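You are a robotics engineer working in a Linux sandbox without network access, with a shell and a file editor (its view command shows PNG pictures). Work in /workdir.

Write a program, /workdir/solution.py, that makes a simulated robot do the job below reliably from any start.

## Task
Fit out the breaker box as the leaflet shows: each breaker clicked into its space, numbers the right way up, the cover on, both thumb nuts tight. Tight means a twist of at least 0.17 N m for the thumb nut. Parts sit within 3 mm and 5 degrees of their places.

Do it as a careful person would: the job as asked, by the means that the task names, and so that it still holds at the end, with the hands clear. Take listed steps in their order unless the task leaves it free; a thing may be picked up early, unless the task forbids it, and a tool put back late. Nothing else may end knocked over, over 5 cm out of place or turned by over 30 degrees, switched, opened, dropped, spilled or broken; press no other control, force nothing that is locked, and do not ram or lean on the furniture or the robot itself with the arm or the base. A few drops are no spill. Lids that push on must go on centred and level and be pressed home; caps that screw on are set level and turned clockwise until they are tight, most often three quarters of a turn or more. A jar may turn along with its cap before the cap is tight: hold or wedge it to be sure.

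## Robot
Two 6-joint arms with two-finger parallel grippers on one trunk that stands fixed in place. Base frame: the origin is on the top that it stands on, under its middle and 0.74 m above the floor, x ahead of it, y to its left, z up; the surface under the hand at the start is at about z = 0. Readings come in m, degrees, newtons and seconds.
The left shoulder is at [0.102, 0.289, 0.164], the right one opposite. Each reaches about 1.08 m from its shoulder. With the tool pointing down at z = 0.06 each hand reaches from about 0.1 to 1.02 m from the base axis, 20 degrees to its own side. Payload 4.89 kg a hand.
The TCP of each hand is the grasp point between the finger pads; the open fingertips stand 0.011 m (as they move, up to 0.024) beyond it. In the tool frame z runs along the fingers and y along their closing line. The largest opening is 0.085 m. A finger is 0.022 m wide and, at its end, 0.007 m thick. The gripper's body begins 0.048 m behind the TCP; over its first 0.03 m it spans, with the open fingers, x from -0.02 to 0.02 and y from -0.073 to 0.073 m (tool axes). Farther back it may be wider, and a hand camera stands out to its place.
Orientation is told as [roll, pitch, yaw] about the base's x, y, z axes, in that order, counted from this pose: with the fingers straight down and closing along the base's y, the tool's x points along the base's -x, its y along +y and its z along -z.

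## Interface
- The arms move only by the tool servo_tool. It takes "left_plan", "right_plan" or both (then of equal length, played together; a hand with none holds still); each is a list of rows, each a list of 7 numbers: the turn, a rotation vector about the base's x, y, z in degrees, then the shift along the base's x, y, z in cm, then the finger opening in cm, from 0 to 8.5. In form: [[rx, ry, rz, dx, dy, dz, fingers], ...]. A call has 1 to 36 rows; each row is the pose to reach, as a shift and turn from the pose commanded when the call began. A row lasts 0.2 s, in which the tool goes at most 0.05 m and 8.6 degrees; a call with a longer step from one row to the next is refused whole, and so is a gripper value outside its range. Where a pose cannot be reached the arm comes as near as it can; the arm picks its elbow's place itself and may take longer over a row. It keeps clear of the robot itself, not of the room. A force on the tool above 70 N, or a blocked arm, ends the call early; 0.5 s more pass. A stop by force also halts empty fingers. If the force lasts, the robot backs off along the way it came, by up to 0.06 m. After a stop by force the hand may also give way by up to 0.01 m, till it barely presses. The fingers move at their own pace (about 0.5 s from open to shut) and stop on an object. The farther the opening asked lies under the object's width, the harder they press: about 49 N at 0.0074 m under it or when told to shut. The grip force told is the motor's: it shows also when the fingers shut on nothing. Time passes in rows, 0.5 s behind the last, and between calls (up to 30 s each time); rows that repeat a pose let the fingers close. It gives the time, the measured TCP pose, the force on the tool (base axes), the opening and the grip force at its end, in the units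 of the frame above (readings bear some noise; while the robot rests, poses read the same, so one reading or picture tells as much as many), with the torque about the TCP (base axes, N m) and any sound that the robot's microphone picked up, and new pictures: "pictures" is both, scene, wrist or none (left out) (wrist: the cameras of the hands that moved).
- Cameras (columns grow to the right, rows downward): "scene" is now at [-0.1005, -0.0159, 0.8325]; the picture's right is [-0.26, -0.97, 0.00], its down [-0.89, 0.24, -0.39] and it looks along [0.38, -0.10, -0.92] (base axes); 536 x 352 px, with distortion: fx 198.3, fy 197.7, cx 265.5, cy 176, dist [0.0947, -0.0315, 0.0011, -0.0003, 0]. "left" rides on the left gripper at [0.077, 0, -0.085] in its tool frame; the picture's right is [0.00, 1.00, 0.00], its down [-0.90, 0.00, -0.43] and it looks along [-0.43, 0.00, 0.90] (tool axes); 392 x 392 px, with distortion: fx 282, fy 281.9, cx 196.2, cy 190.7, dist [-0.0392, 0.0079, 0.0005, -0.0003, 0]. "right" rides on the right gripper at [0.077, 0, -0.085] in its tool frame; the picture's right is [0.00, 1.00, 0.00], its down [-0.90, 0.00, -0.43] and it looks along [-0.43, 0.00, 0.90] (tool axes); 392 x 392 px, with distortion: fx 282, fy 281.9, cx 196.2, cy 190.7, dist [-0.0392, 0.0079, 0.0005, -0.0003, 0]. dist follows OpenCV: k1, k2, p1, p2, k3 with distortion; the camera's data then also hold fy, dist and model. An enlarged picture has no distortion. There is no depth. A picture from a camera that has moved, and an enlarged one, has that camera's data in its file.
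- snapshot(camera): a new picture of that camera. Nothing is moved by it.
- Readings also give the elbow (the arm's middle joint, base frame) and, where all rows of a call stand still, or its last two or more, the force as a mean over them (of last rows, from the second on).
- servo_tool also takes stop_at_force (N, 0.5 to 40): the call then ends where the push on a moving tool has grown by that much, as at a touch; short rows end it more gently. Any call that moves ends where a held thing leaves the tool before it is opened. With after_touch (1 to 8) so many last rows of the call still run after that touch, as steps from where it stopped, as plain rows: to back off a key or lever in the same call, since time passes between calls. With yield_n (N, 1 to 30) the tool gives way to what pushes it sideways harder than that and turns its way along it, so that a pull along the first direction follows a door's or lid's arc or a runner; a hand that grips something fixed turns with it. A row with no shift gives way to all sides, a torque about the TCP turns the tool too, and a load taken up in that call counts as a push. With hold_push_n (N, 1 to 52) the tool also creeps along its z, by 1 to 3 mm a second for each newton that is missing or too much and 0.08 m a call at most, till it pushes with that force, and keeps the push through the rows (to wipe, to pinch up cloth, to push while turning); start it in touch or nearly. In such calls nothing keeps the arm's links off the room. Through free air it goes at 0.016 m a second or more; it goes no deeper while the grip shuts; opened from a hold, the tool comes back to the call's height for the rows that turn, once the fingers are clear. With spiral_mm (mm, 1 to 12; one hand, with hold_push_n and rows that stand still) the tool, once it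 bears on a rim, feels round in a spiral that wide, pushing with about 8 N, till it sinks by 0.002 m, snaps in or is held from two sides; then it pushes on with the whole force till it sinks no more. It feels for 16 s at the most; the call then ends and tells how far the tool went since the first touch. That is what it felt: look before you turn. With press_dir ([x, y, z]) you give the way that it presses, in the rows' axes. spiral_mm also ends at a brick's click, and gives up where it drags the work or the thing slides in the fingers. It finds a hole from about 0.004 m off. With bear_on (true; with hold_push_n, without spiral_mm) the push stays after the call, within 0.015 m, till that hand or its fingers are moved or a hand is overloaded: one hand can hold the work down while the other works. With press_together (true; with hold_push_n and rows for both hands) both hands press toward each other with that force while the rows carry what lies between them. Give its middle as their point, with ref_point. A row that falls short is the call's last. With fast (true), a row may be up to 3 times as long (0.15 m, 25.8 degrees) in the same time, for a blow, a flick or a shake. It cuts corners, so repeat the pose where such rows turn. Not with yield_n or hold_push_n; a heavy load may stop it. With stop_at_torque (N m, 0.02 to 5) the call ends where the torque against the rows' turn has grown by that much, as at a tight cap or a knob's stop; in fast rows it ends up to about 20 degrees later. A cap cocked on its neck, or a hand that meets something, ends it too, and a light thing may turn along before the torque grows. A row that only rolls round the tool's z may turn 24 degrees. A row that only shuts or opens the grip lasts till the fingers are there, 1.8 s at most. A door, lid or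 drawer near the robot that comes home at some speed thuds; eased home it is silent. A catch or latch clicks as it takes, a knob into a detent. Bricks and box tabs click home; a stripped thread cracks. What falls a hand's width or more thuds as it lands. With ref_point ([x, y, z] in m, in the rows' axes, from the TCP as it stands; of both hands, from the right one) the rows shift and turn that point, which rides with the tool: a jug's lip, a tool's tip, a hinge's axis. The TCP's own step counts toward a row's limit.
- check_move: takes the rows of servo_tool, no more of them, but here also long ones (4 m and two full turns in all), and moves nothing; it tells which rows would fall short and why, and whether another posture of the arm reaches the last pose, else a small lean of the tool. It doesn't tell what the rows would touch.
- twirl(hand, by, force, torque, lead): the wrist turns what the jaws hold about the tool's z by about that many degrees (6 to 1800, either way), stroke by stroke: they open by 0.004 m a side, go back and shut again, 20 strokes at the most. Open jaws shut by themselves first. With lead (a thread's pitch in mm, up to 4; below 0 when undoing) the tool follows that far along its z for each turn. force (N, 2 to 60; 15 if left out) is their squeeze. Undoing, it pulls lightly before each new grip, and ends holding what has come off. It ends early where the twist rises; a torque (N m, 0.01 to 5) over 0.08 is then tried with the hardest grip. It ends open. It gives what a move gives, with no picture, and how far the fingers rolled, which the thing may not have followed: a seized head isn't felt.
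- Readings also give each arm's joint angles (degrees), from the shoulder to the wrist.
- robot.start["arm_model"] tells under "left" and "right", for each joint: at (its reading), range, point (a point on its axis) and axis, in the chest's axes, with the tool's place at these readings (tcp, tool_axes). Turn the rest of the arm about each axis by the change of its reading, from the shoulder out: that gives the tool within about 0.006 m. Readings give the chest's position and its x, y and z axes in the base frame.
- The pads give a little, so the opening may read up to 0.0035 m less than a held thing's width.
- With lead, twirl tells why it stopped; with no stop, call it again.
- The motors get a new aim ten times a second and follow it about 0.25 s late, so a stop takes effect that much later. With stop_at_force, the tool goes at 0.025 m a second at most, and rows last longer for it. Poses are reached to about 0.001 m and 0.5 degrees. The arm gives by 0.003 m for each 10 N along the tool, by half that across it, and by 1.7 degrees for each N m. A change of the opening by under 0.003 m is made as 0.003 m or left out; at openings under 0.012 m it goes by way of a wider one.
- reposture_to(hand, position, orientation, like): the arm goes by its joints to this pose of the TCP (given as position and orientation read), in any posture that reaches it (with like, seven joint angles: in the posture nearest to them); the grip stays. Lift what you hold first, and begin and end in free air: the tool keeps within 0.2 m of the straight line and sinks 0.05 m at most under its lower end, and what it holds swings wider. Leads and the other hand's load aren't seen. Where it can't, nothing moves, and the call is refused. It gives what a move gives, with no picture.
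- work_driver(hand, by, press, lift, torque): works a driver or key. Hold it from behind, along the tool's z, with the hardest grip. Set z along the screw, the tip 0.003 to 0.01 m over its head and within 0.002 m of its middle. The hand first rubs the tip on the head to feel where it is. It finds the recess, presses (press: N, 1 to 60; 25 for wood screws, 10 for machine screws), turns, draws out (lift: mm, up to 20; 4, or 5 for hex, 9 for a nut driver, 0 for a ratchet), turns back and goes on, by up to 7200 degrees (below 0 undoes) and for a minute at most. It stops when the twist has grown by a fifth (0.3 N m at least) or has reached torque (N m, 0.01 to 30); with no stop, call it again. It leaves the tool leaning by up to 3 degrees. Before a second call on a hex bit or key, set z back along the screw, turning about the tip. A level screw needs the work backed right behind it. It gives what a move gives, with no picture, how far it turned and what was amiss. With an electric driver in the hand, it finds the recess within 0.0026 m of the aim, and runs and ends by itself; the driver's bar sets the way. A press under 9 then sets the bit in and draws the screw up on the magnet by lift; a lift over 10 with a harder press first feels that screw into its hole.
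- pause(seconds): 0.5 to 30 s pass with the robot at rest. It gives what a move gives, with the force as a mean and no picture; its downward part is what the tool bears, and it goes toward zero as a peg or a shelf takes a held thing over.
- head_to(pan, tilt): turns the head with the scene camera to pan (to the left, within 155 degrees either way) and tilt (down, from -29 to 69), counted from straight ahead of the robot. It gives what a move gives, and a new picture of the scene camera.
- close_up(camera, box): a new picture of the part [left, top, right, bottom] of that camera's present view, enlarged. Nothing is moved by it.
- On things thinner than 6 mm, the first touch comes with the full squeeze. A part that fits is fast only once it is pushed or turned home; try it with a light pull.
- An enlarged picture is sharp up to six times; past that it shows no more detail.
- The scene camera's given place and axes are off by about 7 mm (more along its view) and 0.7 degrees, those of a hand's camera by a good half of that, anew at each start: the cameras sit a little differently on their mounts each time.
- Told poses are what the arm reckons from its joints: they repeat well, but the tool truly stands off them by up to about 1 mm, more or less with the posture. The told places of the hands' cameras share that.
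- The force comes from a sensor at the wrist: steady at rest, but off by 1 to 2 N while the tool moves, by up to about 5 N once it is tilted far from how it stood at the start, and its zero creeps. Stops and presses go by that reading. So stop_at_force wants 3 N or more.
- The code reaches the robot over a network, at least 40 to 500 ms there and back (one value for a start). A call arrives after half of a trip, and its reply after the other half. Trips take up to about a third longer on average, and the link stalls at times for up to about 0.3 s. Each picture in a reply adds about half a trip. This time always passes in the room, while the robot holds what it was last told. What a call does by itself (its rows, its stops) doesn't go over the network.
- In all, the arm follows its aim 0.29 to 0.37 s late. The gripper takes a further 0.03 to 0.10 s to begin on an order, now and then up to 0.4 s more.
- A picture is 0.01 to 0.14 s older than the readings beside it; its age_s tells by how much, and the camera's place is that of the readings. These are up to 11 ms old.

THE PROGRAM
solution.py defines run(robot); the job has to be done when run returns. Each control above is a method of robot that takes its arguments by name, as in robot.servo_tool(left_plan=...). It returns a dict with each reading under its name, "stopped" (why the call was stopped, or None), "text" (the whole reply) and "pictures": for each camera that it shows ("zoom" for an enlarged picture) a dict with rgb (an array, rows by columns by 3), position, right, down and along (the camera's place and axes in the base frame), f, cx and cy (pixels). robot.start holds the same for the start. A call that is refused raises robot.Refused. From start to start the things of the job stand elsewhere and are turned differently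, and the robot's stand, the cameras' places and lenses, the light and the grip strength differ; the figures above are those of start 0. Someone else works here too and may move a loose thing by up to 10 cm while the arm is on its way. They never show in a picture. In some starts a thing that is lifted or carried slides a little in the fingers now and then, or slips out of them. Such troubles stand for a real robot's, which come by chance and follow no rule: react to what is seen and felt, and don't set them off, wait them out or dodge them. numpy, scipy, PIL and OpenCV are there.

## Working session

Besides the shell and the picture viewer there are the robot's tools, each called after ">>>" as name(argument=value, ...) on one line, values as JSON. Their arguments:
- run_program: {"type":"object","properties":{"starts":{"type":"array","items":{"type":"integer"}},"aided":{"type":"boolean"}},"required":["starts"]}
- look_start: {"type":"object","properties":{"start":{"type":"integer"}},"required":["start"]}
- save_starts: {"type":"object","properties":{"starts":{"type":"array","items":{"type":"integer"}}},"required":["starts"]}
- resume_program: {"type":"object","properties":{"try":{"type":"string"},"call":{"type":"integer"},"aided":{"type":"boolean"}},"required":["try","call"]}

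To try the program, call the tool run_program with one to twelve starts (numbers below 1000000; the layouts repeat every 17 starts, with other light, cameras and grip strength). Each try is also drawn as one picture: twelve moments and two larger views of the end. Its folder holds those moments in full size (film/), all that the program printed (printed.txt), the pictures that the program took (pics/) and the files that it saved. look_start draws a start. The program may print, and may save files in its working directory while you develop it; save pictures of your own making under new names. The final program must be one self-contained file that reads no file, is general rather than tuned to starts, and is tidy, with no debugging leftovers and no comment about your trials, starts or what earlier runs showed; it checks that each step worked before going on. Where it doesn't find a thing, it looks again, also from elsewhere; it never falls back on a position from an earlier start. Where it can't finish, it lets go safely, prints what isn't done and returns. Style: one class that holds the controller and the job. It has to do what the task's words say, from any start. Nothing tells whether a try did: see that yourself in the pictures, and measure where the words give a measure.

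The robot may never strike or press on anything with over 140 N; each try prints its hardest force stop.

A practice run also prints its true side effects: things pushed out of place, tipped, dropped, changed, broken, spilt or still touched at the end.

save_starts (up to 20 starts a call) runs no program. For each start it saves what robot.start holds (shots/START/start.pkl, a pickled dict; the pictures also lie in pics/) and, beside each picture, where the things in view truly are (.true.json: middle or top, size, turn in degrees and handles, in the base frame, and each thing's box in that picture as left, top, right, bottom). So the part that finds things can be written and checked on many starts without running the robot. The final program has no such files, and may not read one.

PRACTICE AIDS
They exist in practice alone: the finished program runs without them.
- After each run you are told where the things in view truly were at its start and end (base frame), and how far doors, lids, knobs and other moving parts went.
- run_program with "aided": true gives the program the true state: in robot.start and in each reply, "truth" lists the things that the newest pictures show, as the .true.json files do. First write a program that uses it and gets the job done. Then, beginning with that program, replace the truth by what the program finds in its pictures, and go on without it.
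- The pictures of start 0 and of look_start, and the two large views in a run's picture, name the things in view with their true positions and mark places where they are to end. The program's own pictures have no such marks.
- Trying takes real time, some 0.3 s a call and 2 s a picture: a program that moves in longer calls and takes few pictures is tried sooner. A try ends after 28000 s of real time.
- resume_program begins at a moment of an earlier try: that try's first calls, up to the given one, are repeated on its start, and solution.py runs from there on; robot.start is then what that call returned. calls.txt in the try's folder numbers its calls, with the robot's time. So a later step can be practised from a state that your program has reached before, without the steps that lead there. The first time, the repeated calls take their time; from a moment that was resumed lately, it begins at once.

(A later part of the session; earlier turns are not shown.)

View /workdir/runs/037_start339/film.png

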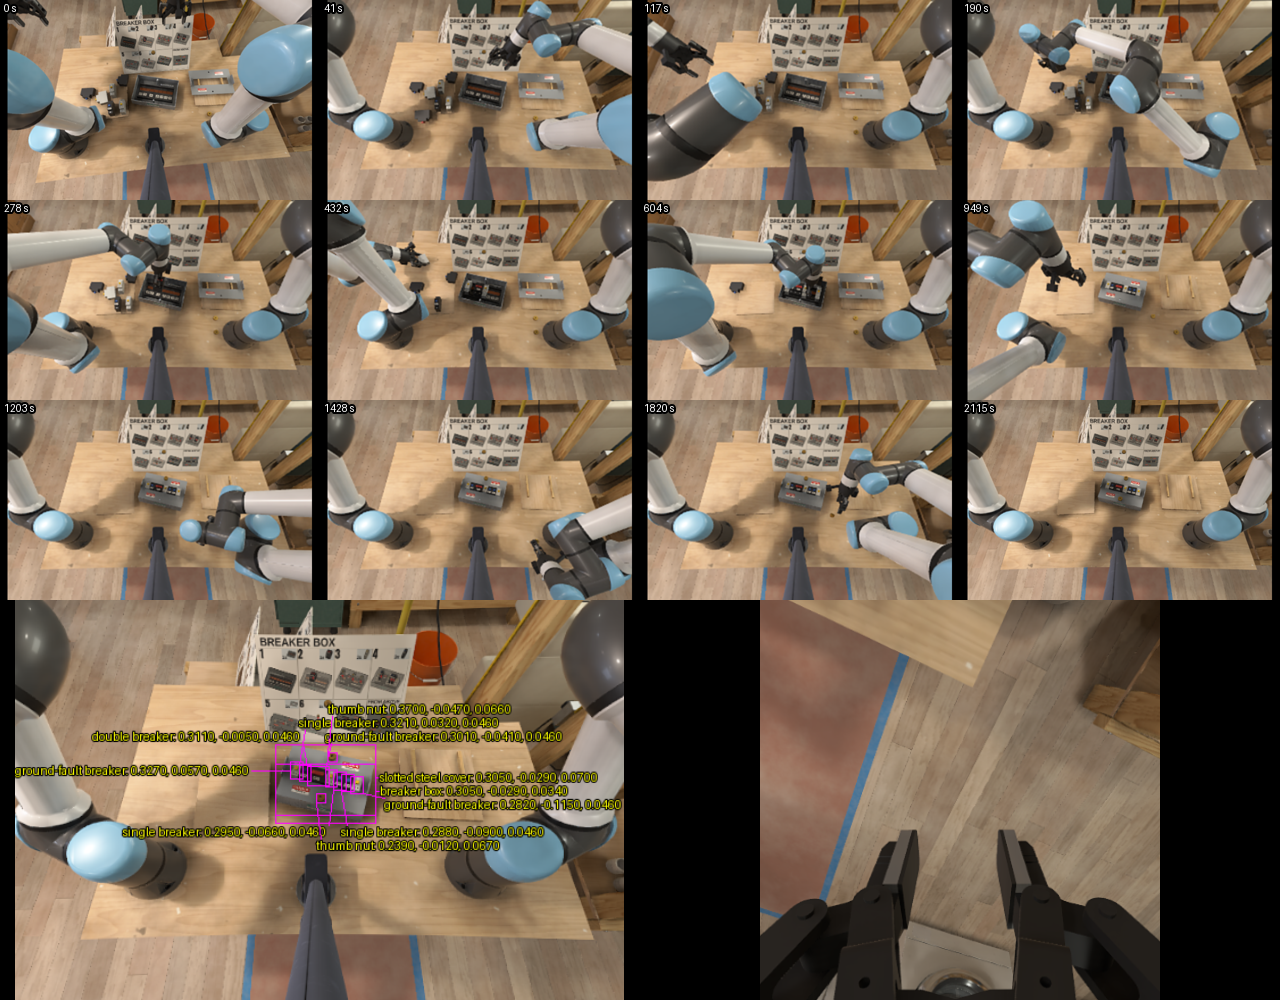

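View /workdir/runs/037_start343/film.png

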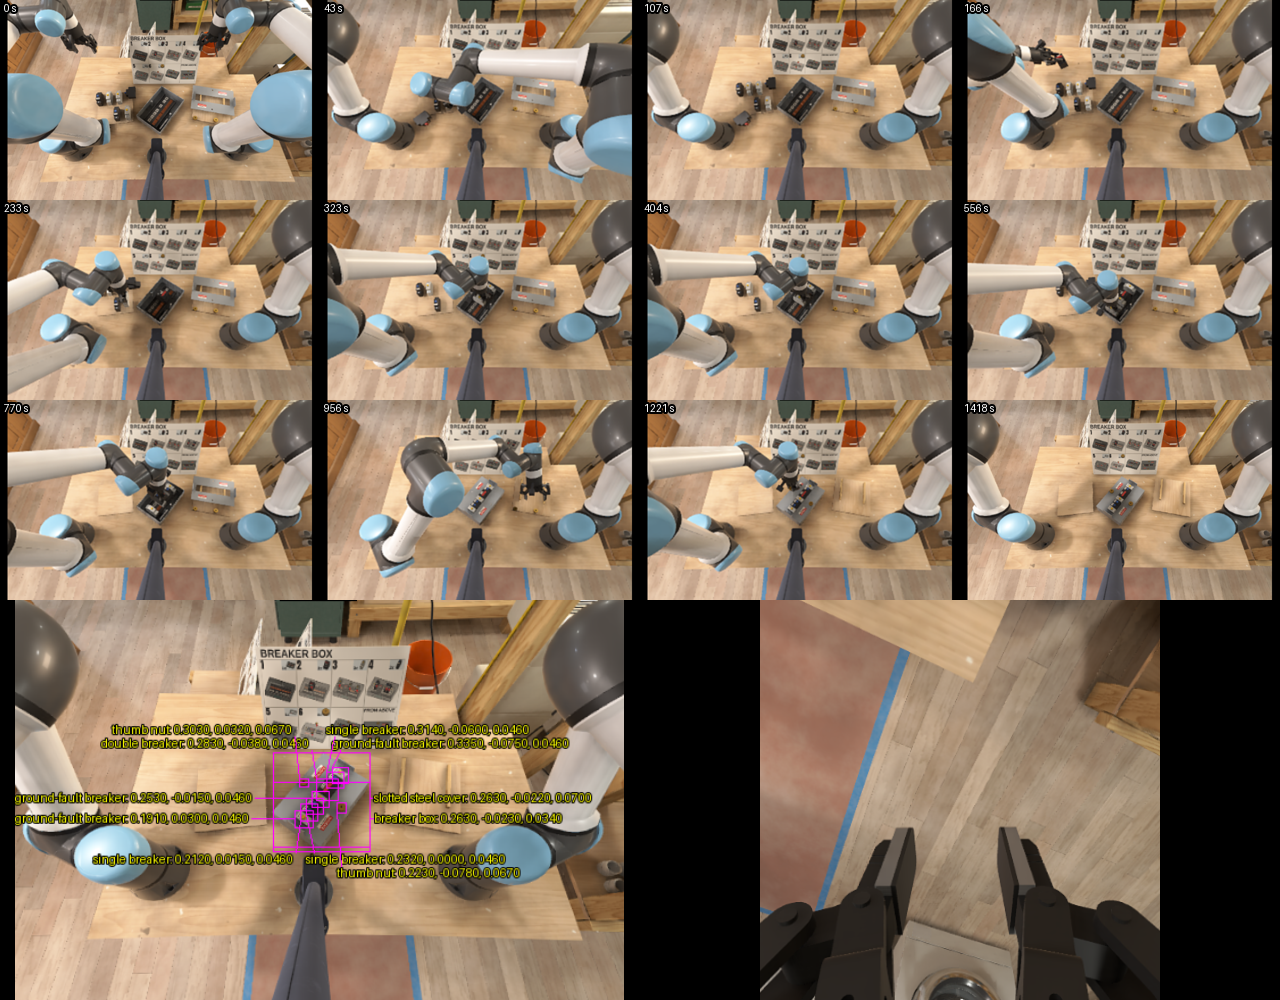

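```bash
cd /workdir && cp solution.py tmp/solution_037.py && cat > tmp/chk37.py <<'EOF'
import numpy as np
D={
332:"278 -31 -26|c 277 -31 -26|g 289 -37 -26|s 335 -59 -26|d 255 -20 -26|g 198 8 -26|s 312 -48 -26|s 221 -4 -26|g 358 -70 -26|n 308 30 0|n 248 -93 0",
333:"289 -20 -162|c 289 -21 -163|g 205 -47 -162|s 229 -40 -162|d 314 -13 -162|g 374 7 -162|s 253 -32 -162|s 350 -1 -162|g 277 -24 -162|n 310 -85 0|n 269 44 0",
334:"271 -22 -167|c 270 -22 -167|g 259 -25 -167|s 209 -36 -167|d 296 -16 -167|g 357 -2 -167|s 234 -31 -167|s 333 -8 -166|g 184 -42 -167|n 286 -88 0|n 255 44 0",
335:"270 -55 162|c 271 -55 162|g 186 -28 162|s 210 -35 162|d 294 -63 162|g 355 -82 162|s 234 -43 162|s 331 -75 162|g 258 -51 162|n 249 -120 0|n 291 10 0",
336:"312 43 6|c 311 43 6|g 324 44 6|s 375 49 5|d 287 40 6|g 400 51 5|s 350 46 6|s 249 36 5|g 223 34 5|n 318 -25 0|n 305 110 0",
337:"307 9 169|c 307 9 169|g 294 11 169|s 369 -3 169|d 332 4 169|g 394 -8 169|s 245 21 169|s 269 16 169|g 220 26 169|n 294 -58 0|n 320 76 0",
338:"277 49 -78|c 276 50 -78|g 280 37 -78|s 285 12 -78|d 271 74 -78|g 296 -37 -78|s 291 -13 -78|s 263 111 -77|g 258 136 -78|n 343 64 0|n 211 35 0",
339:"305 -29 -105|c 305 -29 -105|g 301 -41 -105|s 288 -90 -105|d 311 -5 -105|g 282 -115 -105|s 295 -66 -105|s 321 32 -105|g 327 57 -105|n 239 -12 0|n 370 -47 0",
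340:"256 -89 -87|c 255 -89 -87|g 256 -102 -86|s 259 -152 -87|d 254 -63 -86|g 261 -178 -86|s 258 -127 -86|s 252 -25 -87|g 250 0 -87|n 323 -85 0|n 188 -93 0",
341:"261 -5 37|c 260 -5 37|g 331 48 37|s 291 18 37|d 240 -21 37|g 271 2 37|s 210 -44 37|s 311 33 37|g 190 -59 37|n 219 49 0|n 302 -59 0",
342:"278 -56 -153|c 278 -56 -153|g 357 -15 -152|s 244 -74 -152|d 300 -44 -153|g 199 -97 -153|s 334 -27 -152|s 222 -85 -153|g 267 -62 -152|n 309 -116 0|n 247 4 0",
343:"263 -23 144|c 263 -22 144|g 335 -75 144|s 232 0 144|d 283 -38 144|g 253 -15 144|s 212 15 144|s 314 -60 144|g 191 30 144|n 223 -78 0|n 303 32 0"}
EOF
sed -n '/^P=/,$p' tmp/chk23.py >> tmp/chk37.py; python tmp/chk37.py; sed -n 330,700p solution.py
```

```text
332 places filled 10 worst mm 1.0 worst deg 0.0
333 places filled 10 worst mm 1.2 worst deg 1.0
334 places filled 10 worst mm 1.0 worst deg 1.0
335 places filled 10 worst mm 1.0 worst deg 0.0
336 places filled 10 worst mm 1.4 worst deg 1.0
337 places filled 10 worst mm 0.7 worst deg 0.0
338 places filled 10 worst mm 1.4 worst deg 1.0
339 places filled 10 worst mm 1.0 worst deg 0.0
340 places filled 10 worst mm 1.4 worst deg 1.0
341 places filled 10 worst mm 1.1 worst deg 0.0
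342 places filled 10 worst mm 0.8 worst deg 1.0
343 places filled 10 worst mm 1.0 worst deg 0.0
        """Postures along a straight joint move, each no more than a row from the one before."""
        count = int(np.degrees(abs(goal - start).max()) / self.ROW_TURN) + 1
        while True:
            postures = np.linspace(start, goal, count + 1)
            poses = [self.forward(arm, angles)[0] for angles in postures]
            excess = (np.array([self.apart(*pair) for pair in zip(poses, poses[1:])])
                      / (self.ROW_STEP, self.ROW_TURN)).max()
            if excess <= 1:
                return list(zip(postures[1:], poses[1:]))
            count = int(count * excess) + 1

    def inland(self, point):
        """How far a point lies within the known part of the table."""
        return ((np.repeat(point[:2], 2) - self.surface) * [1, -1, 1, -1]).min()

    def route(self, arm, goal, over_table=False):
        """Postures to pass on a free way to the goal posture, or None. Out of a tight spot it may lead back."""
        obstacles, neighbour = self.obstacles(), self.body(self.other(arm))
        held = self.placed(arm.load.pose, arm.load.thing.model.solids) if arm.load else None
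        opening = float(self.reading(arm, "opening")) if arm.load else arm.grip
        start = self.angles(arm)

        def gaps(angles):
            inland = self.inland(self.forward(arm, angles)[0][:3, 3]) + 0.03 if over_table else 1
            return np.array([*self.room(arm, angles, opening, obstacles, held, neighbour), inland])

        def free(first, second):
            needed = np.minimum(self.TRAVEL_GAPS, np.minimum(gaps(first), gaps(second)) - 0.002)
            postures = np.linspace(first, second, int(np.degrees(abs(second - first).max()) / 3) + 3)[1:-1]
            return all((gaps(angles) >= needed).all() for angles in self.random.permutation(postures))

        def moved(angles, shift):
            return self.inverse(arm, self.shifted(self.forward(arm, angles)[0], shift))

        def roomy(angles):
            return angles is not None and (gaps(angles) >= least).all()

        def length(way):
            places = np.array([self.forward(arm, angles)[0][:3, 3] for angles in way])
            steps = np.linalg.norm(np.diff(places, axis=0), axis=1) + 0.15 * abs(np.diff(way, axis=0)).max(1)
            return steps.sum() + (3 * places[:, 2].max() if arm.load else 0)

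        def ways():
            for up, down in itertools.product((0, 0.025, 0.05, 0.09), repeat=2):
                yield [moved(start, (0, 0, up))] * (up > 0) + [moved(goal, (0, 0, down))] * (down > 0)

        def detours(width):
            for _ in range(1200 if arm.load else 300):
                first, last = (moved(end, (0, 0, self.random.choice((0, 0.03, 0.06)) * width)) for end in (start, goal))
                share = np.clip(self.random.uniform(0.2, 0.8) + self.random.normal(0, 0.05 * width, 6), 0, 1)
                if first is not None and last is not None:
                    middle = first + share * (last - first)
                    middle[5] = first[5] + self.random.uniform() * (last[5] - first[5])
                    if width > 1 and self.random.uniform() < 0.5:
                        middle[1:5] = self.parking(arm)[1:5]
                    yield [first, moved(middle, self.random.normal(0, (0.09, 0.09, 0.015 * width))), last]

        least = np.clip(np.minimum(gaps(start), gaps(goal)) - 0.002, (0.001, 0.001, 0.001, -1), self.TRAVEL_GAPS)
        for choices in (itertools.chain(ways(), detours(1)), detours(3)):
            whole = [[start, *stops, goal] for stops in choices if all(angles is not None for angles in stops)]
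            for way in sorted(whole, key=length):
                way = way[:1] + [second for first, second in zip(way, way[1:]) if abs(second - first).max() > 1e-4]
                if all(map(roomy, way[1:-1])) and all(map(free, way, way[1:])):
                    return way
        back = [start, *filter(roomy, arm.trail[::-1]), goal]
        return self.shortened(back, free) or self.explore(arm, start, goal, roomy, free)

    @staticmethod
    def shortened(stops, free):
        """A free way along some postures that leaves out as many as it can, or None."""
        way, stops = stops[:1], stops[1:]
        while stops:
            skip = next((k for k in reversed(range(len(stops))) if free(way[-1], stops[k])), None)
            if skip is None:
                return None
            way, stops = way + [stops[skip]], stops[skip + 1:]
        return way

    def explore(self, arm, start, goal, roomy, free):
        """Grows free ways from both ends toward random postures till two can be joined."""
        trees = [[start]], [[goal]]
        for turn in range(1000):
            aim = self.random.normal(start + self.random.uniform(0, 1, 6) * (goal - start), 0.45)
            branch = min(trees[turn % 2], key=lambda way: np.linalg.norm(way[-1] - aim))
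            stride = self.random.uniform(0.1, 0.5) * self.unit(aim - branch[-1])
            pose = self.forward(arm, branch[-1] + stride)[0]
            step = self.inverse(arm, pose) if pose[2, 2] < -0.2 and pose[2, 3] < 0.4 else None
            if not roomy(step) or not free(branch[-1], step):
                continue
            trees[turn % 2].append(branch + [step])
            other = min(trees[1 - turn % 2], key=lambda way: np.linalg.norm(way[-1] - step))
            if free(step, other[-1]):
                stops = other + [step] + branch[::-1] if turn % 2 else branch + [step] + other[::-1]
                return self.shortened(stops, free)
        return None

    def travel(self, arm, goal):
        """Takes the arm through free air to a posture, a load over the table if it can. The other arm parks first."""
        if goal is None:
            raise RuntimeError(f"the {arm.name} arm doesn't reach there")
        if not np.allclose(goal, self.parking(arm)):
            self.park(self.other(arm))
        way = (arm.load and self.route(arm, goal, over_table=True)) or self.route(arm, goal)
        if way is None:
            raise RuntimeError(f"the {arm.name} arm has no free way")
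        poses, arm.trail = [], (arm.trail + way)[-50:]
        for first, second in zip(way, way[1:]):
            poses += [pose for _, pose in self.sweep(arm, first, second)]
            poses.append(poses[-1])
        arm.aim = self.tool(arm) if self.apart(arm.aim, self.tool(arm))[0] > 0.003 else arm.aim
        if poses and self.play(arm, self.line(arm.aim, poses[0], self.ROW_STEP) + poses[1:]):
            raise RuntimeError(f"the {arm.name} arm was stopped on its way")

    def parked(self, arm):
        return abs(self.angles(arm) - self.parking(arm)).max() < 0.1

    def park(self, arm):
        if not self.parked(arm):
            self.travel(arm, self.parking(arm))

    def draw_in(self, arm):
        """Pulls a hand back toward its own base, over things that have not been seen yet.

        A hand beyond the rail on the right, which passes between its camera and its wrist, first slides off the end.
        """
        x, y, _ = arm.aim[:3, 3]
        if x > 0.575 and y < -0.05:
            for stop in ((x, y, 0.312), (x, -0.03, 0.312), (0.45, -0.03, 0.312)):
                if self.slide(arm, self.shifted(arm.aim, stop - arm.aim[:3, 3]), step=0.02, stop_at_force=10):
                    raise RuntimeError(f"the {arm.name} hand met something beside the rail")
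        out = (arm.aim[:3, 3] - arm.base) * [1, 1, 0]
        back = self.unit(out) * max(0.0, np.linalg.norm(out) - 0.33)
        self.slide(arm, self.shifted(arm.aim, -back + [0, 0, max(0.0, 0.29 - arm.aim[2, 3])]), step=0.04)

    # ------------------------------------------------------------------ models of the parts (mm)

    @staticmethod
    def rectangle(x0, x1, y0, y1):
        return [(x0, y0), (x1, y0), (x1, y1), (x0, y1)]

    @staticmethod
    def circle(x, y, radius, sides=12):
        angles = np.arange(sides) * 2 * np.pi / sides
        return list(np.column_stack([x + radius * np.cos(angles), y + radius * np.sin(angles)]))

    def prism(self, outline, low, high, axis=2, bevel=0.0, parts="tsb", shine=0):
        """Edges of an extruded counter-clockwise outline: its top, sides and bottom.

        An edge is a row of: start, end, the normals of its two faces, its bevel, and how much
        lighter its inside is known to be. A flat outline with only a top is a print on a face.
        """
        order = np.roll([0, 1, 2], axis + 1)
        corners, up = np.array(outline, float), np.array([0, 0, 1.0])
        steps = self.unit(np.roll(corners, -1, 0) - corners)
        normals = np.column_stack([steps[:, 1], -steps[:, 0], np.zeros(len(steps))])
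        edges = []
        for i, (a, b) in enumerate(zip(corners, np.roll(corners, -1, 0))):
            convex = self.cross(normals[i - 1], normals[i])[2] > 0
            choices = {"t": ((*a, high), (*b, high), up, normals[i] if high > low else up, bevel),
                       "s": ((*a, low), (*a, high), normals[i - 1], normals[i], bevel * convex),
                       "b": ((*b, low), (*a, low), -up, normals[i], bevel)}
            for part in parts:
                edges.append([*np.array(choices[part][:4])[:, order].ravel(), choices[part][4], shine])
        return edges

    def patch(self, tint, xs, ys, zs, normal=(0, 0, 1), weight=1.0):
        """Spots of one colour on a grid: place, normal, colour and weight."""
        return [[*point, *normal, self.TINTS.index(tint), weight] for point in itertools.product(xs, ys, zs)]

    def model(self, blocks, edges, spots, spacing, **traits):
        """A model with its edges cut into marks: place, direction, two normals, bevel and shine.

        Its traits tell how to search for it: the ways it rests, the turns and the step to try, and
        how far from these it may then lie (mm along and degrees about the base's axes). `slack` is
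        the same for a part in the fingers, and `twin` leads to the pose that looks nearly alike.
        `faces` are the directions that may point up when it is set down; a fall tips it by up to `tips`.
        `handles` are cuboids (centre, turn, half sizes) that can be pinched along their own y.
        """
        marks = []
        for edge in np.array(edges, float):
            way = edge[3:6] - edge[:3]
            count = int(np.linalg.norm(way) / spacing) + 1
            marks += [[*(edge[:3] + way * part) / 1000, *self.unit(way), *edge[6:12], edge[12] / 1000, edge[13]]
                      for part in np.arange(1, count + 1) / (count + 1)]
        spots = np.array(spots, float) / [1000, 1000, 1000, 1, 1, 1, 1, 1]
        marks = np.array(marks)
        middle = (marks[:, :3].min(0) + marks[:, :3].max(0)) / 2
        return Record(solids=self.blocks(blocks), marks=marks, spots=spots, middle=middle, **traits)

    def breaker_model(self, half, body, lever):
        side = [(-38, 0), (38, 0), (38, 45), (22, 45), (22, 60), (-22, 60), (-22, 45), (-38, 45)]
        toggle = half - 6.6
        edges = (self.prism(side, -half, half, axis=0, bevel=0.9)
                 + self.prism(self.rectangle(-toggle, toggle, -3.5, 7), 60, 69, bevel=0.9, parts="ts")
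                 + self.prism(self.rectangle(-9, 9, -18.5, -9.5), 60, 60, parts="t", shine=1))
        across = (4 - half, half - 4)
        spots = (self.patch(body, across, (-33, 33), [45]) + self.patch(body, across, [-5, 10], [60], weight=0.5)
                 + self.patch(body, across, (-30, 0, 30), [0], (0, 0, -1))
                 + self.patch(lever, [0], [2], [69], weight=2))
        for way in (-1, 1):
            spots += (self.patch(body, [way * half], (-33, 0, 33), (5, 40), (way, 0, 0))
                      + self.patch(body, [way * half], (-17, 17), [55], (way, 0, 0))
                      + self.patch(body, across, [way * 38], (6, 39), (0, way, 0))
                      + self.patch(lever, [way * toggle], [2], [65], (way, 0, 0), weight=2)
                      + self.patch(lever, [0], [1.75 + way * 5.25], [65], (0, way, 0)))
        blocks = [(-half, half, -38, 38, 0, 45), (-half, half, -22, 22, 45, 60), (-toggle, toggle, -3.5, 7, 60, 69)]
        rests = [self.frame((0, 0, height / 1000 + 0.005), turn) @ self.frame((0, 0, -0.028))
                 for height, turn in ((28, (0, 0, 0)), (half, (0, 90, 0)), (38, (90, 0, 0)))]
        handles = [((0, 0, 22.5), (0, 0, 0), (half, 38, 22.5)), ((0, 0, 52.5), (0, 0, 0), (half, 22, 7.5)),
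                   ((0, 0, 22.5), (0, 0, 90), (38, half, 22.5)), ((0, 0, 30), (0, 0, 90), (22, half, 30)),
                   *(((0, y, 22.5), (90, 0, 0), (half, 22.5, 8)) for y in (-30, 30))]
        return self.model(blocks, edges, spots, 3.5, rests=rests, yaws=range(0, 360, 10), step=0.006,
                          spread=(6, 6, 5, 8, 8, 8), flat=2.5, slack=(2, 0.1, 2, 0.1, 3, 0.1),
                          twin=self.frame(turn=(0, 0, 180)), grasps=self.breaker_grasps(half), tips=180,
                          faces=[(0, 0, 1), (1, 0, 0), (-1, 0, 0), (0, 1, 0), (0, -1, 0)], handles=handles)

    def box_model(self):
        edges = (self.prism(self.rectangle(-125, 125, -85, 85), 0, 55)
                 + self.prism(self.rectangle(-122, 122, -82, 82)[::-1], 3, 55, parts="t"))
        spots = self.patch("copper", np.arange(-76.2, 77, 25.4), [16], [11], weight=2)
        for _, x in self.SPACES:
            edges += self.prism(self.rectangle(x - 10, x + 10, -26, -10), 11, 11, parts="t", shine=1)
            spots += self.patch("light", [x], [-18], [11], weight=2)
        spots += self.patch("grey", (-115, -60, 0, 60, 115), (-75, 75), [55])
        blocks = [(-125, 125, -85, 85, 0, 3), (-110, 110, -45, 45, 0, 11)]
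        for way in (-1, 1):
            blocks += [(122 * way, 125 * way, -85, 85, 0, 55), (-125, 125, 82 * way, 85 * way, 0, 55),
                       (-104, 104, 38.3 * way, 45 * way, 0, 27), (-5, 5, 63 * way, 73 * way, 0, 55),
                       (-3, 3, 65 * way, 71 * way, 55, 67)]
        return self.model(blocks, edges, spots, 5, rests=[np.eye(4)], yaws=range(0, 360, 5), step=0.007,
                          spread=(10, 10, 2, 0.3, 0.3, 5), flat=5)

    def cover_model(self):
        edges = (self.prism(self.rectangle(-125, 125, -85, 85), 0, 2, parts="t")
                 + self.prism(self.rectangle(-102.4, 102.4, -22.9, 22.9)[::-1], 0, 2, parts="t"))
        spots = (self.patch("grey", (-115, -60, 0, 60, 115), (-78, -30, 30, 78), [2])
                 + self.patch("wood", (-95, 0, 95), (-8, 8), [0]))
        blocks = []
        for way in (-1, 1):
            edges += (self.prism(self.rectangle(60 * way - 25, 60 * way + 25, 55 * way - 11, 55 * way + 11), 2, 2,
                                 parts="t")
                      + self.prism(self.circle(0, 68 * way, 4.3), 2, 2, parts="t")
                      + self.prism(self.rectangle(123.5 * way - 1.5, 123.5 * way + 1.5, -30, 30), 2, 26, parts="t"))
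            spots += self.patch("red", 60 * way + np.array([-22, 22]), [55 * way + 6], [2])
            blocks += [(-125, 125, 22.9 * way, 85 * way, 0, 2), (102.4 * way, 125 * way, -85, 85, 0, 2),
                       (122 * way, 125 * way, -30, 30, 0, 26)]
        return self.model(blocks, edges, spots, 5, rests=[self.frame((0, 0, 0.02))], yaws=range(0, 360, 5),
                          step=0.007, spread=(10, 10, 8, 3, 3, 5), flat=0.6, slack=(2, 0.2, 2, 2, 2, 0.2),
                          twin=np.eye(4), grasps=self.cover_grasps(), tips=40, faces=[(0, 0, 1)],
                          handles=[((x, 0, 14), (0, 0, 90), (30, 1.5, 12)) for x in (-123.5, 123.5)])

    def nut_model(self):
        """A knurled disc on a narrower collar; it rests upright, aslant on the collar, on its side or on its top."""
        edges = (self.prism(self.circle(0, 0, 12.25, 24), 6, 16, bevel=0.5, parts="tb")
                 + self.prism(self.circle(0, 0, 7.5, 16), 0, 6, parts="b")
                 + self.prism(self.circle(0, 0, 3.1), 0, 16, parts="tb", shine=-1))
        spots = self.patch("dark", [0], [0], [16]) + self.patch("dark", [0], [0], [0], (0, 0, -1))
        for x, y in self.circle(0, 0, 1, 8):
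            spots += (self.patch("brass", [8.5 * x], [8.5 * y], [16])
                      + self.patch("brass", [9.5 * x], [9.5 * y], [6], (0, 0, -1))
                      + self.patch("brass", [12.2 * x], [12.2 * y], [11], (x, y, 0), 0.5))
        blocks = [(-12, 12, -5, 5, 6, 16), (-5, 5, -12, 12, 6, 16), (-9, 9, -9, 9, 6, 16), (-6, 6, -6, 6, 0, 6)]
        rests = [self.frame((0, 0, height), (tilt, 0, 0)) @ self.frame((0, 0, -0.008))
                 for height, tilt in ((0.012, 0), (0.015, 50), (0.016, 90), (0.012, 180))]
        handles = [((0, 0, 11), (0, 0, spin), (4, 12.5, 5)) for spin in range(0, 180, 15)]
        handles += [((0, 0, 8), (90, 0, 0), (6, 8, 6))] * 3
        return self.model(blocks, edges, spots, 3, rests=rests, yaws=range(0, 360, 20), step=0.004, handles=handles,
                          spread=(4, 4, 5, 1.2, 1.2, 5), flat=14, slack=(2, 0.2, 0.5, 0.1, 0.7, 0.1),
                          twin=self.frame((0, 0, 0.022), (180, 0, 0)), grasps=self.nut_grasps(), tips=180,
                          faces=[(0, 0, 1), (0, 0, -1)] + [(x, y, 0) for x, y in self.circle(0, 0, 1)])

    def leaflet_model(self):
        """The leaflet in a frame that leans with its face: x across, y up the face from its lower edge."""
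        edges = self.prism(self.rectangle(-210, 210, 0, 297), 0, 0, parts="t")
        spots = self.patch("light", np.linspace(-200, 200, 5), (8, 140, 245), [0])
        return self.model([(-210, 210, 0, 300, -10, 0), (-210, 210, 0, 220, -160, 0)], edges, spots, 12,
                          rests=[self.frame((0, 0, 0.005), (61.3, 0, 0))], yaws=range(-120, -59, 3), step=0.01,
                          spread=(15, 15, 0.1, 0.1, 0.1, 4), flat=0)

    def joined(self, parts):
        """One model from (pose, model) pairs."""
        def moved(pose, rows, directions):
            rows = rows.copy()
            rows[:, :3] = self.carry(pose, rows[:, :3])
            for k in directions:
                rows[:, k:k + 3] = rows[:, k:k + 3] @ pose[:3, :3].T
            return rows
        return Record(solids=np.vstack([self.placed(pose, model.solids) for pose, model in parts]),
                      marks=np.vstack([moved(pose, model.marks, (3, 6, 9)) for pose, model in parts]),
                      spots=np.vstack([moved(pose, model.spots, (3,)) for pose, model in parts]))

    def add(self, kind, pose):
        thing = Record(kind=kind, model=self.models[kind], pose=pose, seat=None, inspected=None, sure=False,
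                       moved=False, failures=0)
        self.things.append(thing)
        return thing

    # ------------------------------------------------------------------ taking pictures

    def picture(self, camera, around=None):
        """A view from a hand's or the head's camera, enlarged to the given points if there are any."""
        lens = self.robot.start["pictures"][camera.name]
        size = np.array(lens["rgb"].shape[1::-1])
        low, high = np.zeros(2), size
        if around is not None:
            whole = Record(camera=camera, holder=self.holder(camera), focal=lens["f"], centre=(lens["cx"], lens["cy"]))
            pixels = self.project(whole, around)[0]
            half = np.minimum(1, max((np.ptp(pixels, axis=0) / size).max(), 1 / 6)) * size / 2
            middle = np.clip((pixels.min(0) + pixels.max(0)) / 2, half, size - half)
            low, high = middle - half, middle + half
        shot = self.call("close_up", camera=camera.name, box=[round(v) for v in (*low, *high)])["pictures"]["zoom"]
        view = Record(camera=camera, holder=self.holder(camera), focal=shot["f"], centre=(shot["cx"], shot["cy"]),
                      rgb=shot["rgb"], robot=np.vstack([self.mast[:-1]] + [self.body(arm) for arm in self.arms
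                                                                           if arm is not camera]))
        if camera is not self.head:
            fingers = self.gripper(float(self.reading(camera, "opening")))[:-1]
            view.robot = np.vstack([view.robot, self.links(camera, self.angles(camera))[1][:5],
                                    self.placed(view.holder, fingers)])
        return self.develop(view)

    def develop(self, view):
        """Adds the picture's tones, for edges, and its colours as told from those of the wooden top."""
        rgb = cv2.GaussianBlur(view.rgb.astype(np.float32), (0, 0), 0.7)
        view.size = np.array(rgb.shape[1::-1])
        view.tone = np.sqrt(rgb + 6) @ np.array([[0.3, 1.2, -0.6], [0.45, 0, 1.2], [0.25, -1.2, -0.6]], np.float32)
        red, green, blue = np.log(rgb + 8).transpose(2, 0, 1)
        light, warm, yellow = (red + green + blue) / 3, red - blue, 2 * green - red - blue
        lit = light > np.log(60)
        if view.camera.wood is None:
            wood = lit & (abs(warm - np.percentile(warm[lit], 80)) < 0.12)
            view.camera.wood = [np.median(channel[wood]) for channel in (light, warm, yellow)]
        warm, yellow = warm - view.camera.wood[1], yellow - view.camera.wood[2]
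        wood = lit & (abs(warm) < 0.1)
        light = light - (np.median(light[wood]) if wood.mean() > 0.1 else view.camera.wood[0])
        view.colours = np.dstack([0.6 * light, warm, 0.7 * yellow])
        grey = (-warm - 0.17) / 0.1
        tints = {"wood": (0.17 - abs(warm)) / 0.1, "grey": grey,
                 "dark": np.maximum(np.minimum(grey, (-light - 0.25) / 0.2), (-light - 0.75) / 0.3),
                 "light": np.minimum((-warm - 0.12) / 0.1, (light + 0.6) / 0.25),
                 "red": (-yellow - 0.25) / 0.15, "yellow": np.minimum(yellow - 0.2, warm - 0.15) / 0.15,
                 "blue": (-warm - 0.6) / 0.15, "copper": (warm - 0.15) / 0.15,
                 "brass": np.minimum(yellow - 0.12, np.maximum(warm - 0.1, light - 0.05)) / 0.08}
        view.tints = np.clip(np.dstack([tints[name] for name in self.TINTS]), -1, 1)
        return view

    def holder(self, camera):
        """The pose of what carries a camera."""
        return self.head.pose if camera is self.head else self.tool(camera)

    def turn_head(self, pan, tilt):
        shot = self.call("head_to", pan=pan, tilt=tilt)["pictures"]["scene"]
        self.head.pose = np.eye(4)
        self.head.pose[:3] = np.column_stack([shot[key] for key in ("right", "down", "along", "position")])

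    @staticmethod
    def eye(view):
        return view.holder @ view.camera.mount

    def project(self, view, points):
        """Pixels and depths of points in the base frame."""
        eye = self.eye(view)
        local = (points - eye[:3, 3]) @ eye[:3, :3]
        depth = np.maximum(local[..., 2], 1e-3)
        return view.focal * local[..., :2] / depth[..., None] + view.centre, depth

    @staticmethod
    def sample(image, pixels):
        """An image's values between its pixels; zero outside."""
        grid = pixels.astype(np.float32).reshape(len(pixels), -1, 2)
        values = cv2.remap(image, grid, None, cv2.INTER_LINEAR)
        return values.reshape(pixels.shape[:-1] + image.shape[2:])
```

```bash
cd /workdir && sed -n 1130,1500p solution.py
```

```text
        gone = [other for other, verdict in verdicts if verdict is False or (verdict is None and other is thing)]
        self.forget(*gone)
        found = self.detect([other.kind for other in gone], views, self.around(centre, 0.13))
        if len(found) < sum(other.sure for other in gone):
            self.lost = centre
        thing.inspected = arm

    # ------------------------------------------------------------------ keeping track of the box

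    def fitted(self):
        return [thing for thing in self.things if thing.seat is not None]

    def assembly(self):
        """The box with all that has been fitted, as one model, and the solids of everything else."""
        parts = [(np.eye(4), self.box.model)] + [(thing.seat, thing.model) for thing in self.fitted()]
        held = [self.placed(self.tool(arm) @ arm.load.pose, arm.load.thing.model.solids)
                for arm in self.arms if arm.load]
        return self.joined(parts), np.vstack([self.obstacles(self.box, *self.fitted()), *held])

    def move_box(self, pose):
        self.box.pose = pose
        for thing in self.fitted():
            thing.pose = pose @ thing.seat

    def seek_box(self, views, reach, turn):
        """The best rough pose of the box within some distance and degrees of where it was."""
        model, others = self.assembly()
        maps = [self.evidence(view, others, 0.008) for view in views]
        level = self.shifted(self.box.pose, self.box.pose[:3, 3] * [-1, -1, 0])
        turns = [self.frame(turn=(0, 0, yaw)) @ level for yaw in range(-turn, turn + 1, 2)]
        return self.search(model, views, maps, self.around(self.box.pose[:3, 3], reach), turns, 0.003 + reach / 40)[0]

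    def calibrate(self, arm):
        """Measures the box and the mount of a hand's camera together, from views all round."""
        def measure(guesses, mount):
            results = []
            for guess, yaw in itertools.product(guesses, (0, 180)):
                arm.mount = mount
                pose, support, _ = self.fit(self.box.model, guess @ self.frame(turn=(0, 0, yaw)), views,
                                            (15, 15, 3, 0.3, 0.3, 3), (11, 9, 7, 5, 4, 3, 2, 1.5, 1.5), camera=arm)
                results.append((support, pose, arm.mount))
            return max(results, key=lambda result: result[0])

        views = self.look(arm, self.box.pose[:3, 3] + [0, 0, 0.02], 0.29, 5, sight_angle=15, tool_angle=55)
        if len(views) < 3:
            return False
        guesses = [self.seek_box(some, 0.025, 4) for some in (views, *([view] for view in views))]
        _, pose, mount = measure(guesses, self.CAMERA_MOUNT)
        support, pose, mount = measure([pose], mount)
        arm.mount = mount if support > 0.6 else self.CAMERA_MOUNT
        if support > 0.6:
            self.move_box(self.frame(pose[:3, 3], (0, 0, np.degrees(np.arctan2(pose[1, 0], pose[0, 0])))))
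        return support > 0.6

    def calibrate_head(self, views):
        """Measures the head camera's mount by the box, which the hands have measured. Tells whether it went well."""
        self.head.mount, results = np.eye(4), []
        eye, rough = self.eye(views[-1]), self.seek_box(views, 0.045, 4)
        seen, true = (self.unit(pose[:3, 3] - eye[:3, 3]) @ eye[:3, :3] for pose in (rough, self.box.pose))
        for turn in itertools.product(np.linspace(-0.8, 0.8, 5), np.linspace(-0.8, 0.8, 5), [0]):
            self.head.mount = self.frame(turn=np.degrees(self.cross(seen, true)) + turn)
            _, support, _ = self.fit(self.box.model, self.box.pose, views, [0.01] * 6, (7, 6, 5, 4, 3, 2, 2),
                                     camera=self.head)
            results.append((support, self.head.mount))
        support, mount = max(results, key=lambda result: result[0])
        self.head.mount = mount if support > 0.68 else np.eye(4)
        return support > 0.68

    def check_box(self, views):
        """Brings the box's pose up to date from views of a hand. Tells whether they show it."""
        model, others = self.assembly()
        best = self.fit(model, self.box.pose, views, (2, 2, 0.02, 0.002, 0.002, 1), (3, 2, 1.5, 1.2), others)
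        if best[1] < 0.55:
            best = max(best, self.fit(model, self.seek_box(views, 0.11, 40), views, (8, 8, 0.02, 0.002, 0.002, 3),
                                      (8, 6, 4, 3, 2, 1.5, 1.2), others), key=lambda result: result[1])
        self.box_known = best[1] > 0.45
        if self.box_known:
            self.move_box(best[0])
        return self.box_known

    def find_box(self):
        """Finds the box again, with the head and then from close by."""
        centre = self.seek_box([self.overview(self.AREAS["middle"])], 0.13, 44)[:3, 3]
        if not self.check_box(self.look(self.nearer_arm(centre), centre, 0.3, 2)):
            raise RuntimeError("the box isn't in sight")

    def find_leaflet(self):
        """Notes where the leaflet stands, so that the arms keep clear of it."""
        known = [thing for thing in self.things if thing.kind == "leaflet"]
        self.forget(*known)
        if not self.detect(["leaflet"], [self.overview((0.3, 0.7, -0.35, 0.35), 0.3)], (0.3, 0.65, -0.3, 0.3)):
            self.things += known

    def survey(self):
        """Finds the leaflet, the box and the parts, and calibrates the cameras."""
        for arm in self.arms:
            if not self.parked(arm):
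                self.draw_in(arm)
        for (pan, tilt), name in itertools.product(((0, 66), (0, 60), (15, 63)), ("middle", "left", "right")):
            self.turn_head(pan, tilt)
            self.forget(*self.things)
            self.find_leaflet()
            view = self.overview(self.AREAS[name])
            for self.box in self.detect(["box"], [view], self.AREAS[name]):
                if (all(self.calibrate(arm) for arm in self.arms[::-1])
                        and self.calibrate_head([view, self.overview(self.AREAS[name])])):
                    self.find_leaflet()
                    self.find(["cover", "nut"])
                    self.find(self.BREAKERS)
                    return self.map_table()
        raise LookupError("the box wasn't found")

    def map_table(self):
        """Notes how far the table surely reaches, and where the boards under the parts make it uneven."""
        points = np.vstack([self.carry(thing.pose, thing.model.marks[:, :3]) for thing in self.things]
                           + [arm.base + [0, 0.06 * np.sign(arm.base[1]), 0] for arm in self.arms])
        self.surface = np.column_stack([points.min(0), points.max(0)])[:2].ravel() + [0.04, -0.01, 0.04, -0.04]
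        if self.loose(*self.BREAKERS):
            points = np.vstack([self.carry(thing.pose, thing.model.marks[:, :3])
                                for thing in self.loose(*self.BREAKERS)]) * 1000
            low, high = points.min(0) - 10, points.max(0) + 10
            self.uneven.append(self.blocks([(low[0], high[0], low[1], high[1], 0, 9)]))
        for cover in self.loose("cover"):
            floor = self.shifted(cover.pose, (0, 0, -cover.pose[2, 3]))
            rack = self.blocks([(-110, 110, -147, 88, 0, 9), (-72, -58, -80, 80, 0, 21), (58, 72, -80, 80, 0, 21)])
            self.furniture = np.vstack([self.furniture, self.placed(floor, rack)])

    # ------------------------------------------------------------------ planning grasps

    def grasp(self, tip, lean, spin, width, cost, home=False):
        """A way to hold a thing: the tool's pose in its frame, from the place of the fingertips (mm).

        The tool comes from above, spun about its own axis and then leant by a rotation vector.
        With a `home` grasp the thing can be put into its place.
        """
        pose = (self.frame(np.array(tip) / 1000, lean) @ self.frame(turn=(0, 0, spin)) @ self.TOOL_DOWN
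                @ self.frame((0, 0, -self.fingertip(width / 1000))))
        return Record(pose=pose, width=width / 1000, cost=cost, home=home)

    def breaker_grasps(self, half):
        """By the ends of the nose or of the body, or by the sides; never on the toggle."""
        grasps = []
        for spin, lean in itertools.product((0, 180), np.arange(-180, 180, 7.5)):
            sine, cosine = np.sin(np.radians(lean)), np.cos(np.radians(lean))
            depth = np.sign(lean) * max(5 - half + 11 * abs(cosine), -9)
            if abs(lean) <= 120:
                grasps += [self.grasp((depth, 0, 47 + 11 * abs(sine)), (0, lean, 0), spin, 44,
                                      0.6 * abs(sine), lean == 0),
                           self.grasp((depth, 0, 27 - 7 * cosine), (0, lean, 0), spin, 76, 0.1)]
            grasps += [self.grasp((0, -back * sine, 26 + back * cosine), (lean, 0, 0), spin + 90, 2 * half,
                                  0.4 + back / 50) for back in (0, 15)]
        return grasps

    def cover_grasps(self):
        return [self.grasp((x, 0, 2.8), (0, 0, 0), spin, 3, 0, True) for x in (-123.5, 123.5) for spin in (90, 270)]

    def nut_grasps(self):
        """Across the knurl: from above, or aslant with a corner of the pads so that they stay off the table."""
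        grasps = []
        for spin in range(0, 360, 15):
            grasps.append(self.grasp((0, 0, 4.5), (0, 0, 0), spin, 25, 0, True))
            spun = self.frame(turn=(0, 0, spin))
            for lean, aside in itertools.product(range(-165, 181, 15), (-9, 0, 9)):
                axis = lean * spun[:3, 1]
                tip = self.carry(self.frame((0, 0, 11), axis) @ spun, np.array([aside, 0, -1.8]))
                grasps.append(self.grasp(tip, axis, spin, 25, 0.3 + abs(aside) / 30))
        return grasps

    def pinches(self, thing):
        """Further grasps for a thing that lies awkwardly: some part of the pads on any two opposite faces."""
        model, obstacles, choices = thing.model, self.obstacles(thing), []
        pad = np.array(list(itertools.product(range(-10, 11, 2), [0], range(1, 20, 2))))
        for number in self.random.integers(len(model.handles), size=20000):
            centre, turn, half = map(np.array, model.handles[number])
            tip, lean = self.random.uniform(-9 - half, 9 + half) * [1, 0, 1], (0, self.random.uniform(-180, 180), 0)
            points, handle = self.carry(self.frame(tip, lean), pad), self.frame(centre / 1000, turn)
            touched = points[(abs(points) <= half).all(1)] / 1000
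            share = len(touched) / min(70, half[0] * half[2])
            grasp = self.grasp(tip, lean, 0, 2 * half[1], 0)
            pose = handle @ grasp.pose
            if share < 0.25 or (thing.pose @ pose)[2, 2] > -0.35:
                continue
            gap = self.gap(self.placed(thing.pose @ pose, self.gripper(grasp.width + 0.008)), obstacles, 0.006)
            if gap > 0.002 and self.gap(self.placed(pose, self.gripper(grasp.width + 0.003)), model.solids) > 0.0005:
                lever = np.linalg.norm(self.carry(handle, touched.mean(0)) - model.middle)
                choices.append((1 - min(share, 1) + 10 * lever, gap, pose, grasp.width))
        return [Record(pose=pose @ self.frame(turn=(0, 0, spin)), width=width, cost=cost, home=False)
                for cost, _, pose, width in sorted(choices, key=lambda choice: choice[0] - 75 * choice[1])[:200]
                for spin in (0, 180)]

    def lift(self, arm, thing, tool, grasp, obstacles):
        """How high a thing can be lifted once it is gripped, with the posture there; None if it can't."""
        neighbour, held = self.parked_body(self.other(arm)), self.placed(np.linalg.inv(grasp.pose), thing.model.solids)
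        for height in (self.HOVER, 0.03):
            above = self.inverse(arm, self.shifted(tool, (0, 0, height)))
            if above is not None and abs(above - self.inverse(arm, tool)).max() < 1:
                hand, own, _ = self.room(arm, above, grasp.width, obstacles, neighbour=neighbour)
                load = self.room(arm, above, grasp.width, self.table, held, neighbour)[2]
                if min(hand, load) > 0.002 and own > self.SELF_GAP:
                    return Record(height=height, above=above, tight=own)
        return None

    def access(self, arm, thing, pose, grasp, obstacles):
        """How the open hand gets to a thing at a pose, along its z, and upward with it; None if it can't."""
        tool, width = pose @ grasp.pose, grasp.width
        if tool[2, 2] > -0.35:
            return None
        postures = [self.inverse(arm, tool @ self.frame((0, 0, -back))) for back in (0, 0.02, self.HOVER)]
        strikes = sum((np.array(self.apart(tool, failed)) < (0.015, 20)).all() for failed in arm.failed)
        if strikes > 1 or any(angles is None for angles in postures) or np.ptp(postures, axis=0).max() > 1:
            return None
        neighbour = self.parked_body(self.other(arm))
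        for spare in (0.016, 0.008):
            opening, least, tight = min(self.WIDE, width + spare), 0.008, 0.015
            for angles, span in zip(postures + postures[:1], (opening, opening, opening, width)):
                hand, own, _ = self.room(arm, angles, span, obstacles, neighbour=neighbour)
                least, tight = min(least, hand), min(tight, own)
                if tight < self.SELF_GAP:
                    return None
                if least < 0.002:
                    break
            else:
                way = self.lift(arm, thing, tool, grasp, obstacles)
                if way:
                    way.opening, way.hover = opening, postures[2]
                    way.cost = (0.6 - 75 * min(least, (opening - width) / 2) + 12 * (0.015 - min(tight, way.tight))
                                + 12 * (self.HOVER - way.height) + 0.3 * strikes)
                return way
        return None

    def holds(self, arm, thing, pose, grasps):
        """Those of the grasps by which an arm can take a thing at a pose, best first, each with its access."""
        obstacles, now, choices = self.obstacles(thing), self.angles(arm), []
        for grasp in grasps:
            way = self.access(arm, thing, pose, grasp, obstacles)
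            if way:
                effort = 0.03 * np.linalg.norm(way.hover - now) + 0.5 * (1 + (pose @ grasp.pose)[2, 2])
                choices.append((grasp.cost + way.cost + effort, grasp, way))
        return [choice[1:] for choice in sorted(choices, key=lambda choice: choice[0])]

    def direct(self, arm, thing, pose, seats):
        """The easiest grasp that takes a thing from a pose to one of its seats, with that seat; or None."""
        obstacles, choices = self.obstacles(thing, *self.fitted()), []
        holds = self.holds(arm, thing, pose, [grasp for grasp in thing.model.grasps if grasp.home])
        for (order, seat), (grasp, way) in itertools.product(enumerate(seats), holds):
            angles = self.inverse(arm, self.box.pose @ seat @ grasp.pose)
            if angles is not None:
                wish = {"cover": order, "nut": abs(angles[5])}.get(thing.kind, 0)
                choices.append((way.cost + 0.1 * abs(angles - way.above).max() + wish, grasp, seat))
        for _, grasp, seat in sorted(choices, key=lambda choice: choice[0]):
            if self.access(arm, thing, self.box.pose @ seat, grasp, obstacles):
                return grasp, seat
        return None

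    def free_spots(self, thing):
        """Some points on the bare table, the roomiest and nearest first, where a thing can be set down."""
        solids = np.vstack([self.obstacles(thing)[1:], self.mast, *(self.parked_body(arm)[:1] for arm in self.arms),
                            *self.uneven])
        spots, size = [], np.linalg.norm(thing.model.solids[:, 12:14], axis=1).max()
        for x, y in itertools.product(np.arange(*self.surface[:2], 0.02), np.arange(*self.surface[2:], 0.02)):
            space = self.gap(self.capsule((x, y, 0), (x, y, 0.1), size)[None], solids, 0.05)
            if space > 0.012:
                space += self.gap(self.capsule((x, y, 0.24), (x, y, 0.3), 0.15)[None], solids, 0.05)
                space += 0.75 * min(0.07, self.inland((x, y)))
                spots.append((np.linalg.norm(self.middle(thing)[:2] - (x, y)) - 4 * space, x, y))
        chosen = []
        for _, x, y in sorted(spots):
            if all(np.hypot(x - other[0], y - other[1]) > 0.05 for other in chosen):
                chosen.append((x, y, 0))
        return chosen[:4]

    def set_downs(self, arm, thing, pose, holds, rest, spots):
        """Yields grasps with poses on free spots, resting in the given way, that an arm can bring a thing to."""
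        obstacles, choices = self.obstacles(thing), []
        for grasp, way in holds:
            lean = 1 + (rest @ grasp.pose)[2, 2]
            for (order, spot), yaw in itertools.product(enumerate(spots), range(0, 360, 30)) if lean < 0.65 else ():
                place = self.frame(spot, (0, 0, yaw)) @ rest
                angles = self.inverse(arm, place @ grasp.pose)
                if angles is not None:
                    cost = grasp.cost + way.cost + (lean + (pose @ grasp.pose)[2, 2]) / 2
                    choices.append((cost + 0.05 * order + 0.08 * np.linalg.norm(angles - way.hover), grasp, place))
        for _, grasp, place in sorted(choices, key=lambda choice: choice[0])[:800]:
            way = self.access(arm, thing, self.shifted(place, self.TOUCH_DOWN), grasp, obstacles)
            if way and way.cost < 0.35:
                yield grasp, place

    def rests(self, thing):
        """The thing at the origin, lying on each of its faces in turn; first on the one that is nearest to below."""
        model, poses = thing.model, []
        for up in sorted(model.faces, key=lambda up: -thing.pose[2, :3] @ up):
            pose = self.frame(turn=Rotation.align_vectors([0, 0, 1], up)[0].as_rotvec(degrees=True))
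            poses.append(self.shifted(pose, [*-self.carry(pose, model.middle)[:2], -self.lowest(model, pose)]))
        return poses

    def plan(self, things, seats):
        """The next move toward seating one of some like parts: to its seat, upright, or to where there is room."""
        pairs = sorted(itertools.product(self.arms, things), key=lambda pair: (
            pair[1].failures, pair[0] is not self.nearer_arm(self.middle(pair[1])), pair[1].inspected is None))
        for arm, thing in pairs:
            level = thing.pose[2, 2] > 0.96 or thing.kind == "cover"
            found = self.direct(arm, thing, thing.pose, seats) if level else None
            if found:
                return Record(arm=arm, thing=thing, grasp=found[0], seat=found[1], place=None)
        for arm, thing, grasps, rests, useful in self.side_steps(pairs, seats):
            holds = self.holds(arm, thing, thing.pose, grasps)
            spots = self.free_spots(thing) if holds else []
            for rest in rests:
                for grasp, place in itertools.islice(self.set_downs(arm, thing, thing.pose, holds, rest, spots), 12):
                    if useful is None or useful(thing, place):
                        return Record(arm=arm, thing=thing, grasp=grasp, seat=None, place=place)
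        return None

    def side_steps(self, pairs, seats):
        """Yields the moves to try when no part can go straight to its seat, each with a test of where it may end.

        A part is stood upright, or laid where it can be stood up; a neighbour is moved; a part is taken anyhow.
        """
        def seatable(thing, pose):
            return any(self.direct(arm, thing, pose, seats) for arm in self.arms)

        def raisable(thing, pose):
            arm, spot = self.nearer_arm(pose[:3, 3]), self.carry(pose, thing.model.middle) * [1, 1, 0]
            holds = self.holds(arm, thing, pose, thing.model.grasps)
            return any(self.set_downs(arm, thing, pose, holds, np.eye(4), [spot]))

        def distance(other):
            return min(np.linalg.norm(self.middle(other) - self.middle(thing)) for _, thing in pairs)

        for arm, thing in pairs:
            yield arm, thing, thing.model.grasps, [np.eye(4)], seatable
        for arm, thing in pairs:
            yield arm, thing, thing.model.grasps, [rest for rest in self.rests(thing) if rest[2, 2] < 0.9], raisable
        for other, arm in itertools.product(sorted(self.loose(*self.BREAKERS), key=distance), self.arms):
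            if 0 < distance(other) < 0.17 and not other.moved:
                yield arm, other, other.model.grasps, [np.eye(4), *self.rests(other)], None
        for arm, thing in pairs:
            yield arm, thing, thing.model.grasps + self.pinches(thing), [np.eye(4), *self.rests(thing)], None

    # ------------------------------------------------------------------ handling the parts

    def holding(self, arm):
        width = arm.load.grasp.width
        return max(width - 0.005, 0.0012) < self.reading(arm, "opening") < width + 0.003

    def check_grip(self, arm, slipped):
        """Gives the load up as lost, and notes where, if it is no longer between the fingers."""
        if slipped:
            self.call("servo_tool", **self.plan_rows(arm, [arm.aim] * 3))
        if not self.holding(arm):
            load, arm.load = arm.load, None
            self.lost = self.carry(self.tool(arm) @ load.pose, load.thing.model.middle)
            self.forget(load.thing)
            arm.grip = min(self.WIDE, float(self.reading(arm, "opening")) + 0.008)
            raise RuntimeError(f"the {load.thing.kind} has slipped out")

    def pick(self, arm, thing, grasp):
        """Takes a part, after a last look at it from just above, and lifts it. A grasp that fails gets a strike."""
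        model, others, goal = thing.model, self.obstacles(thing), thing.pose @ grasp.pose
        way = self.access(arm, thing, thing.pose, grasp, others)
        if way is None:
            raise RuntimeError(f"there is no room to take the {thing.kind} that way")
        above = self.shifted(goal, (0, 0, way.height))
        arm.failed.append(goal)
        arm.grip = way.opening
        self.travel(arm, way.hover)
        if not self.reaches(arm, goal, above):
            arm.failed.append(goal)
            raise RuntimeError(f"the {arm.name} arm doesn't reach the {thing.kind} that way")
        pose, support, count = self.fit(model, thing.pose, [self.picture(arm)], (1, 1, 0.3, 0.2, 0.2, 1),
                                        (2.5, 2, 1.5), others)
```

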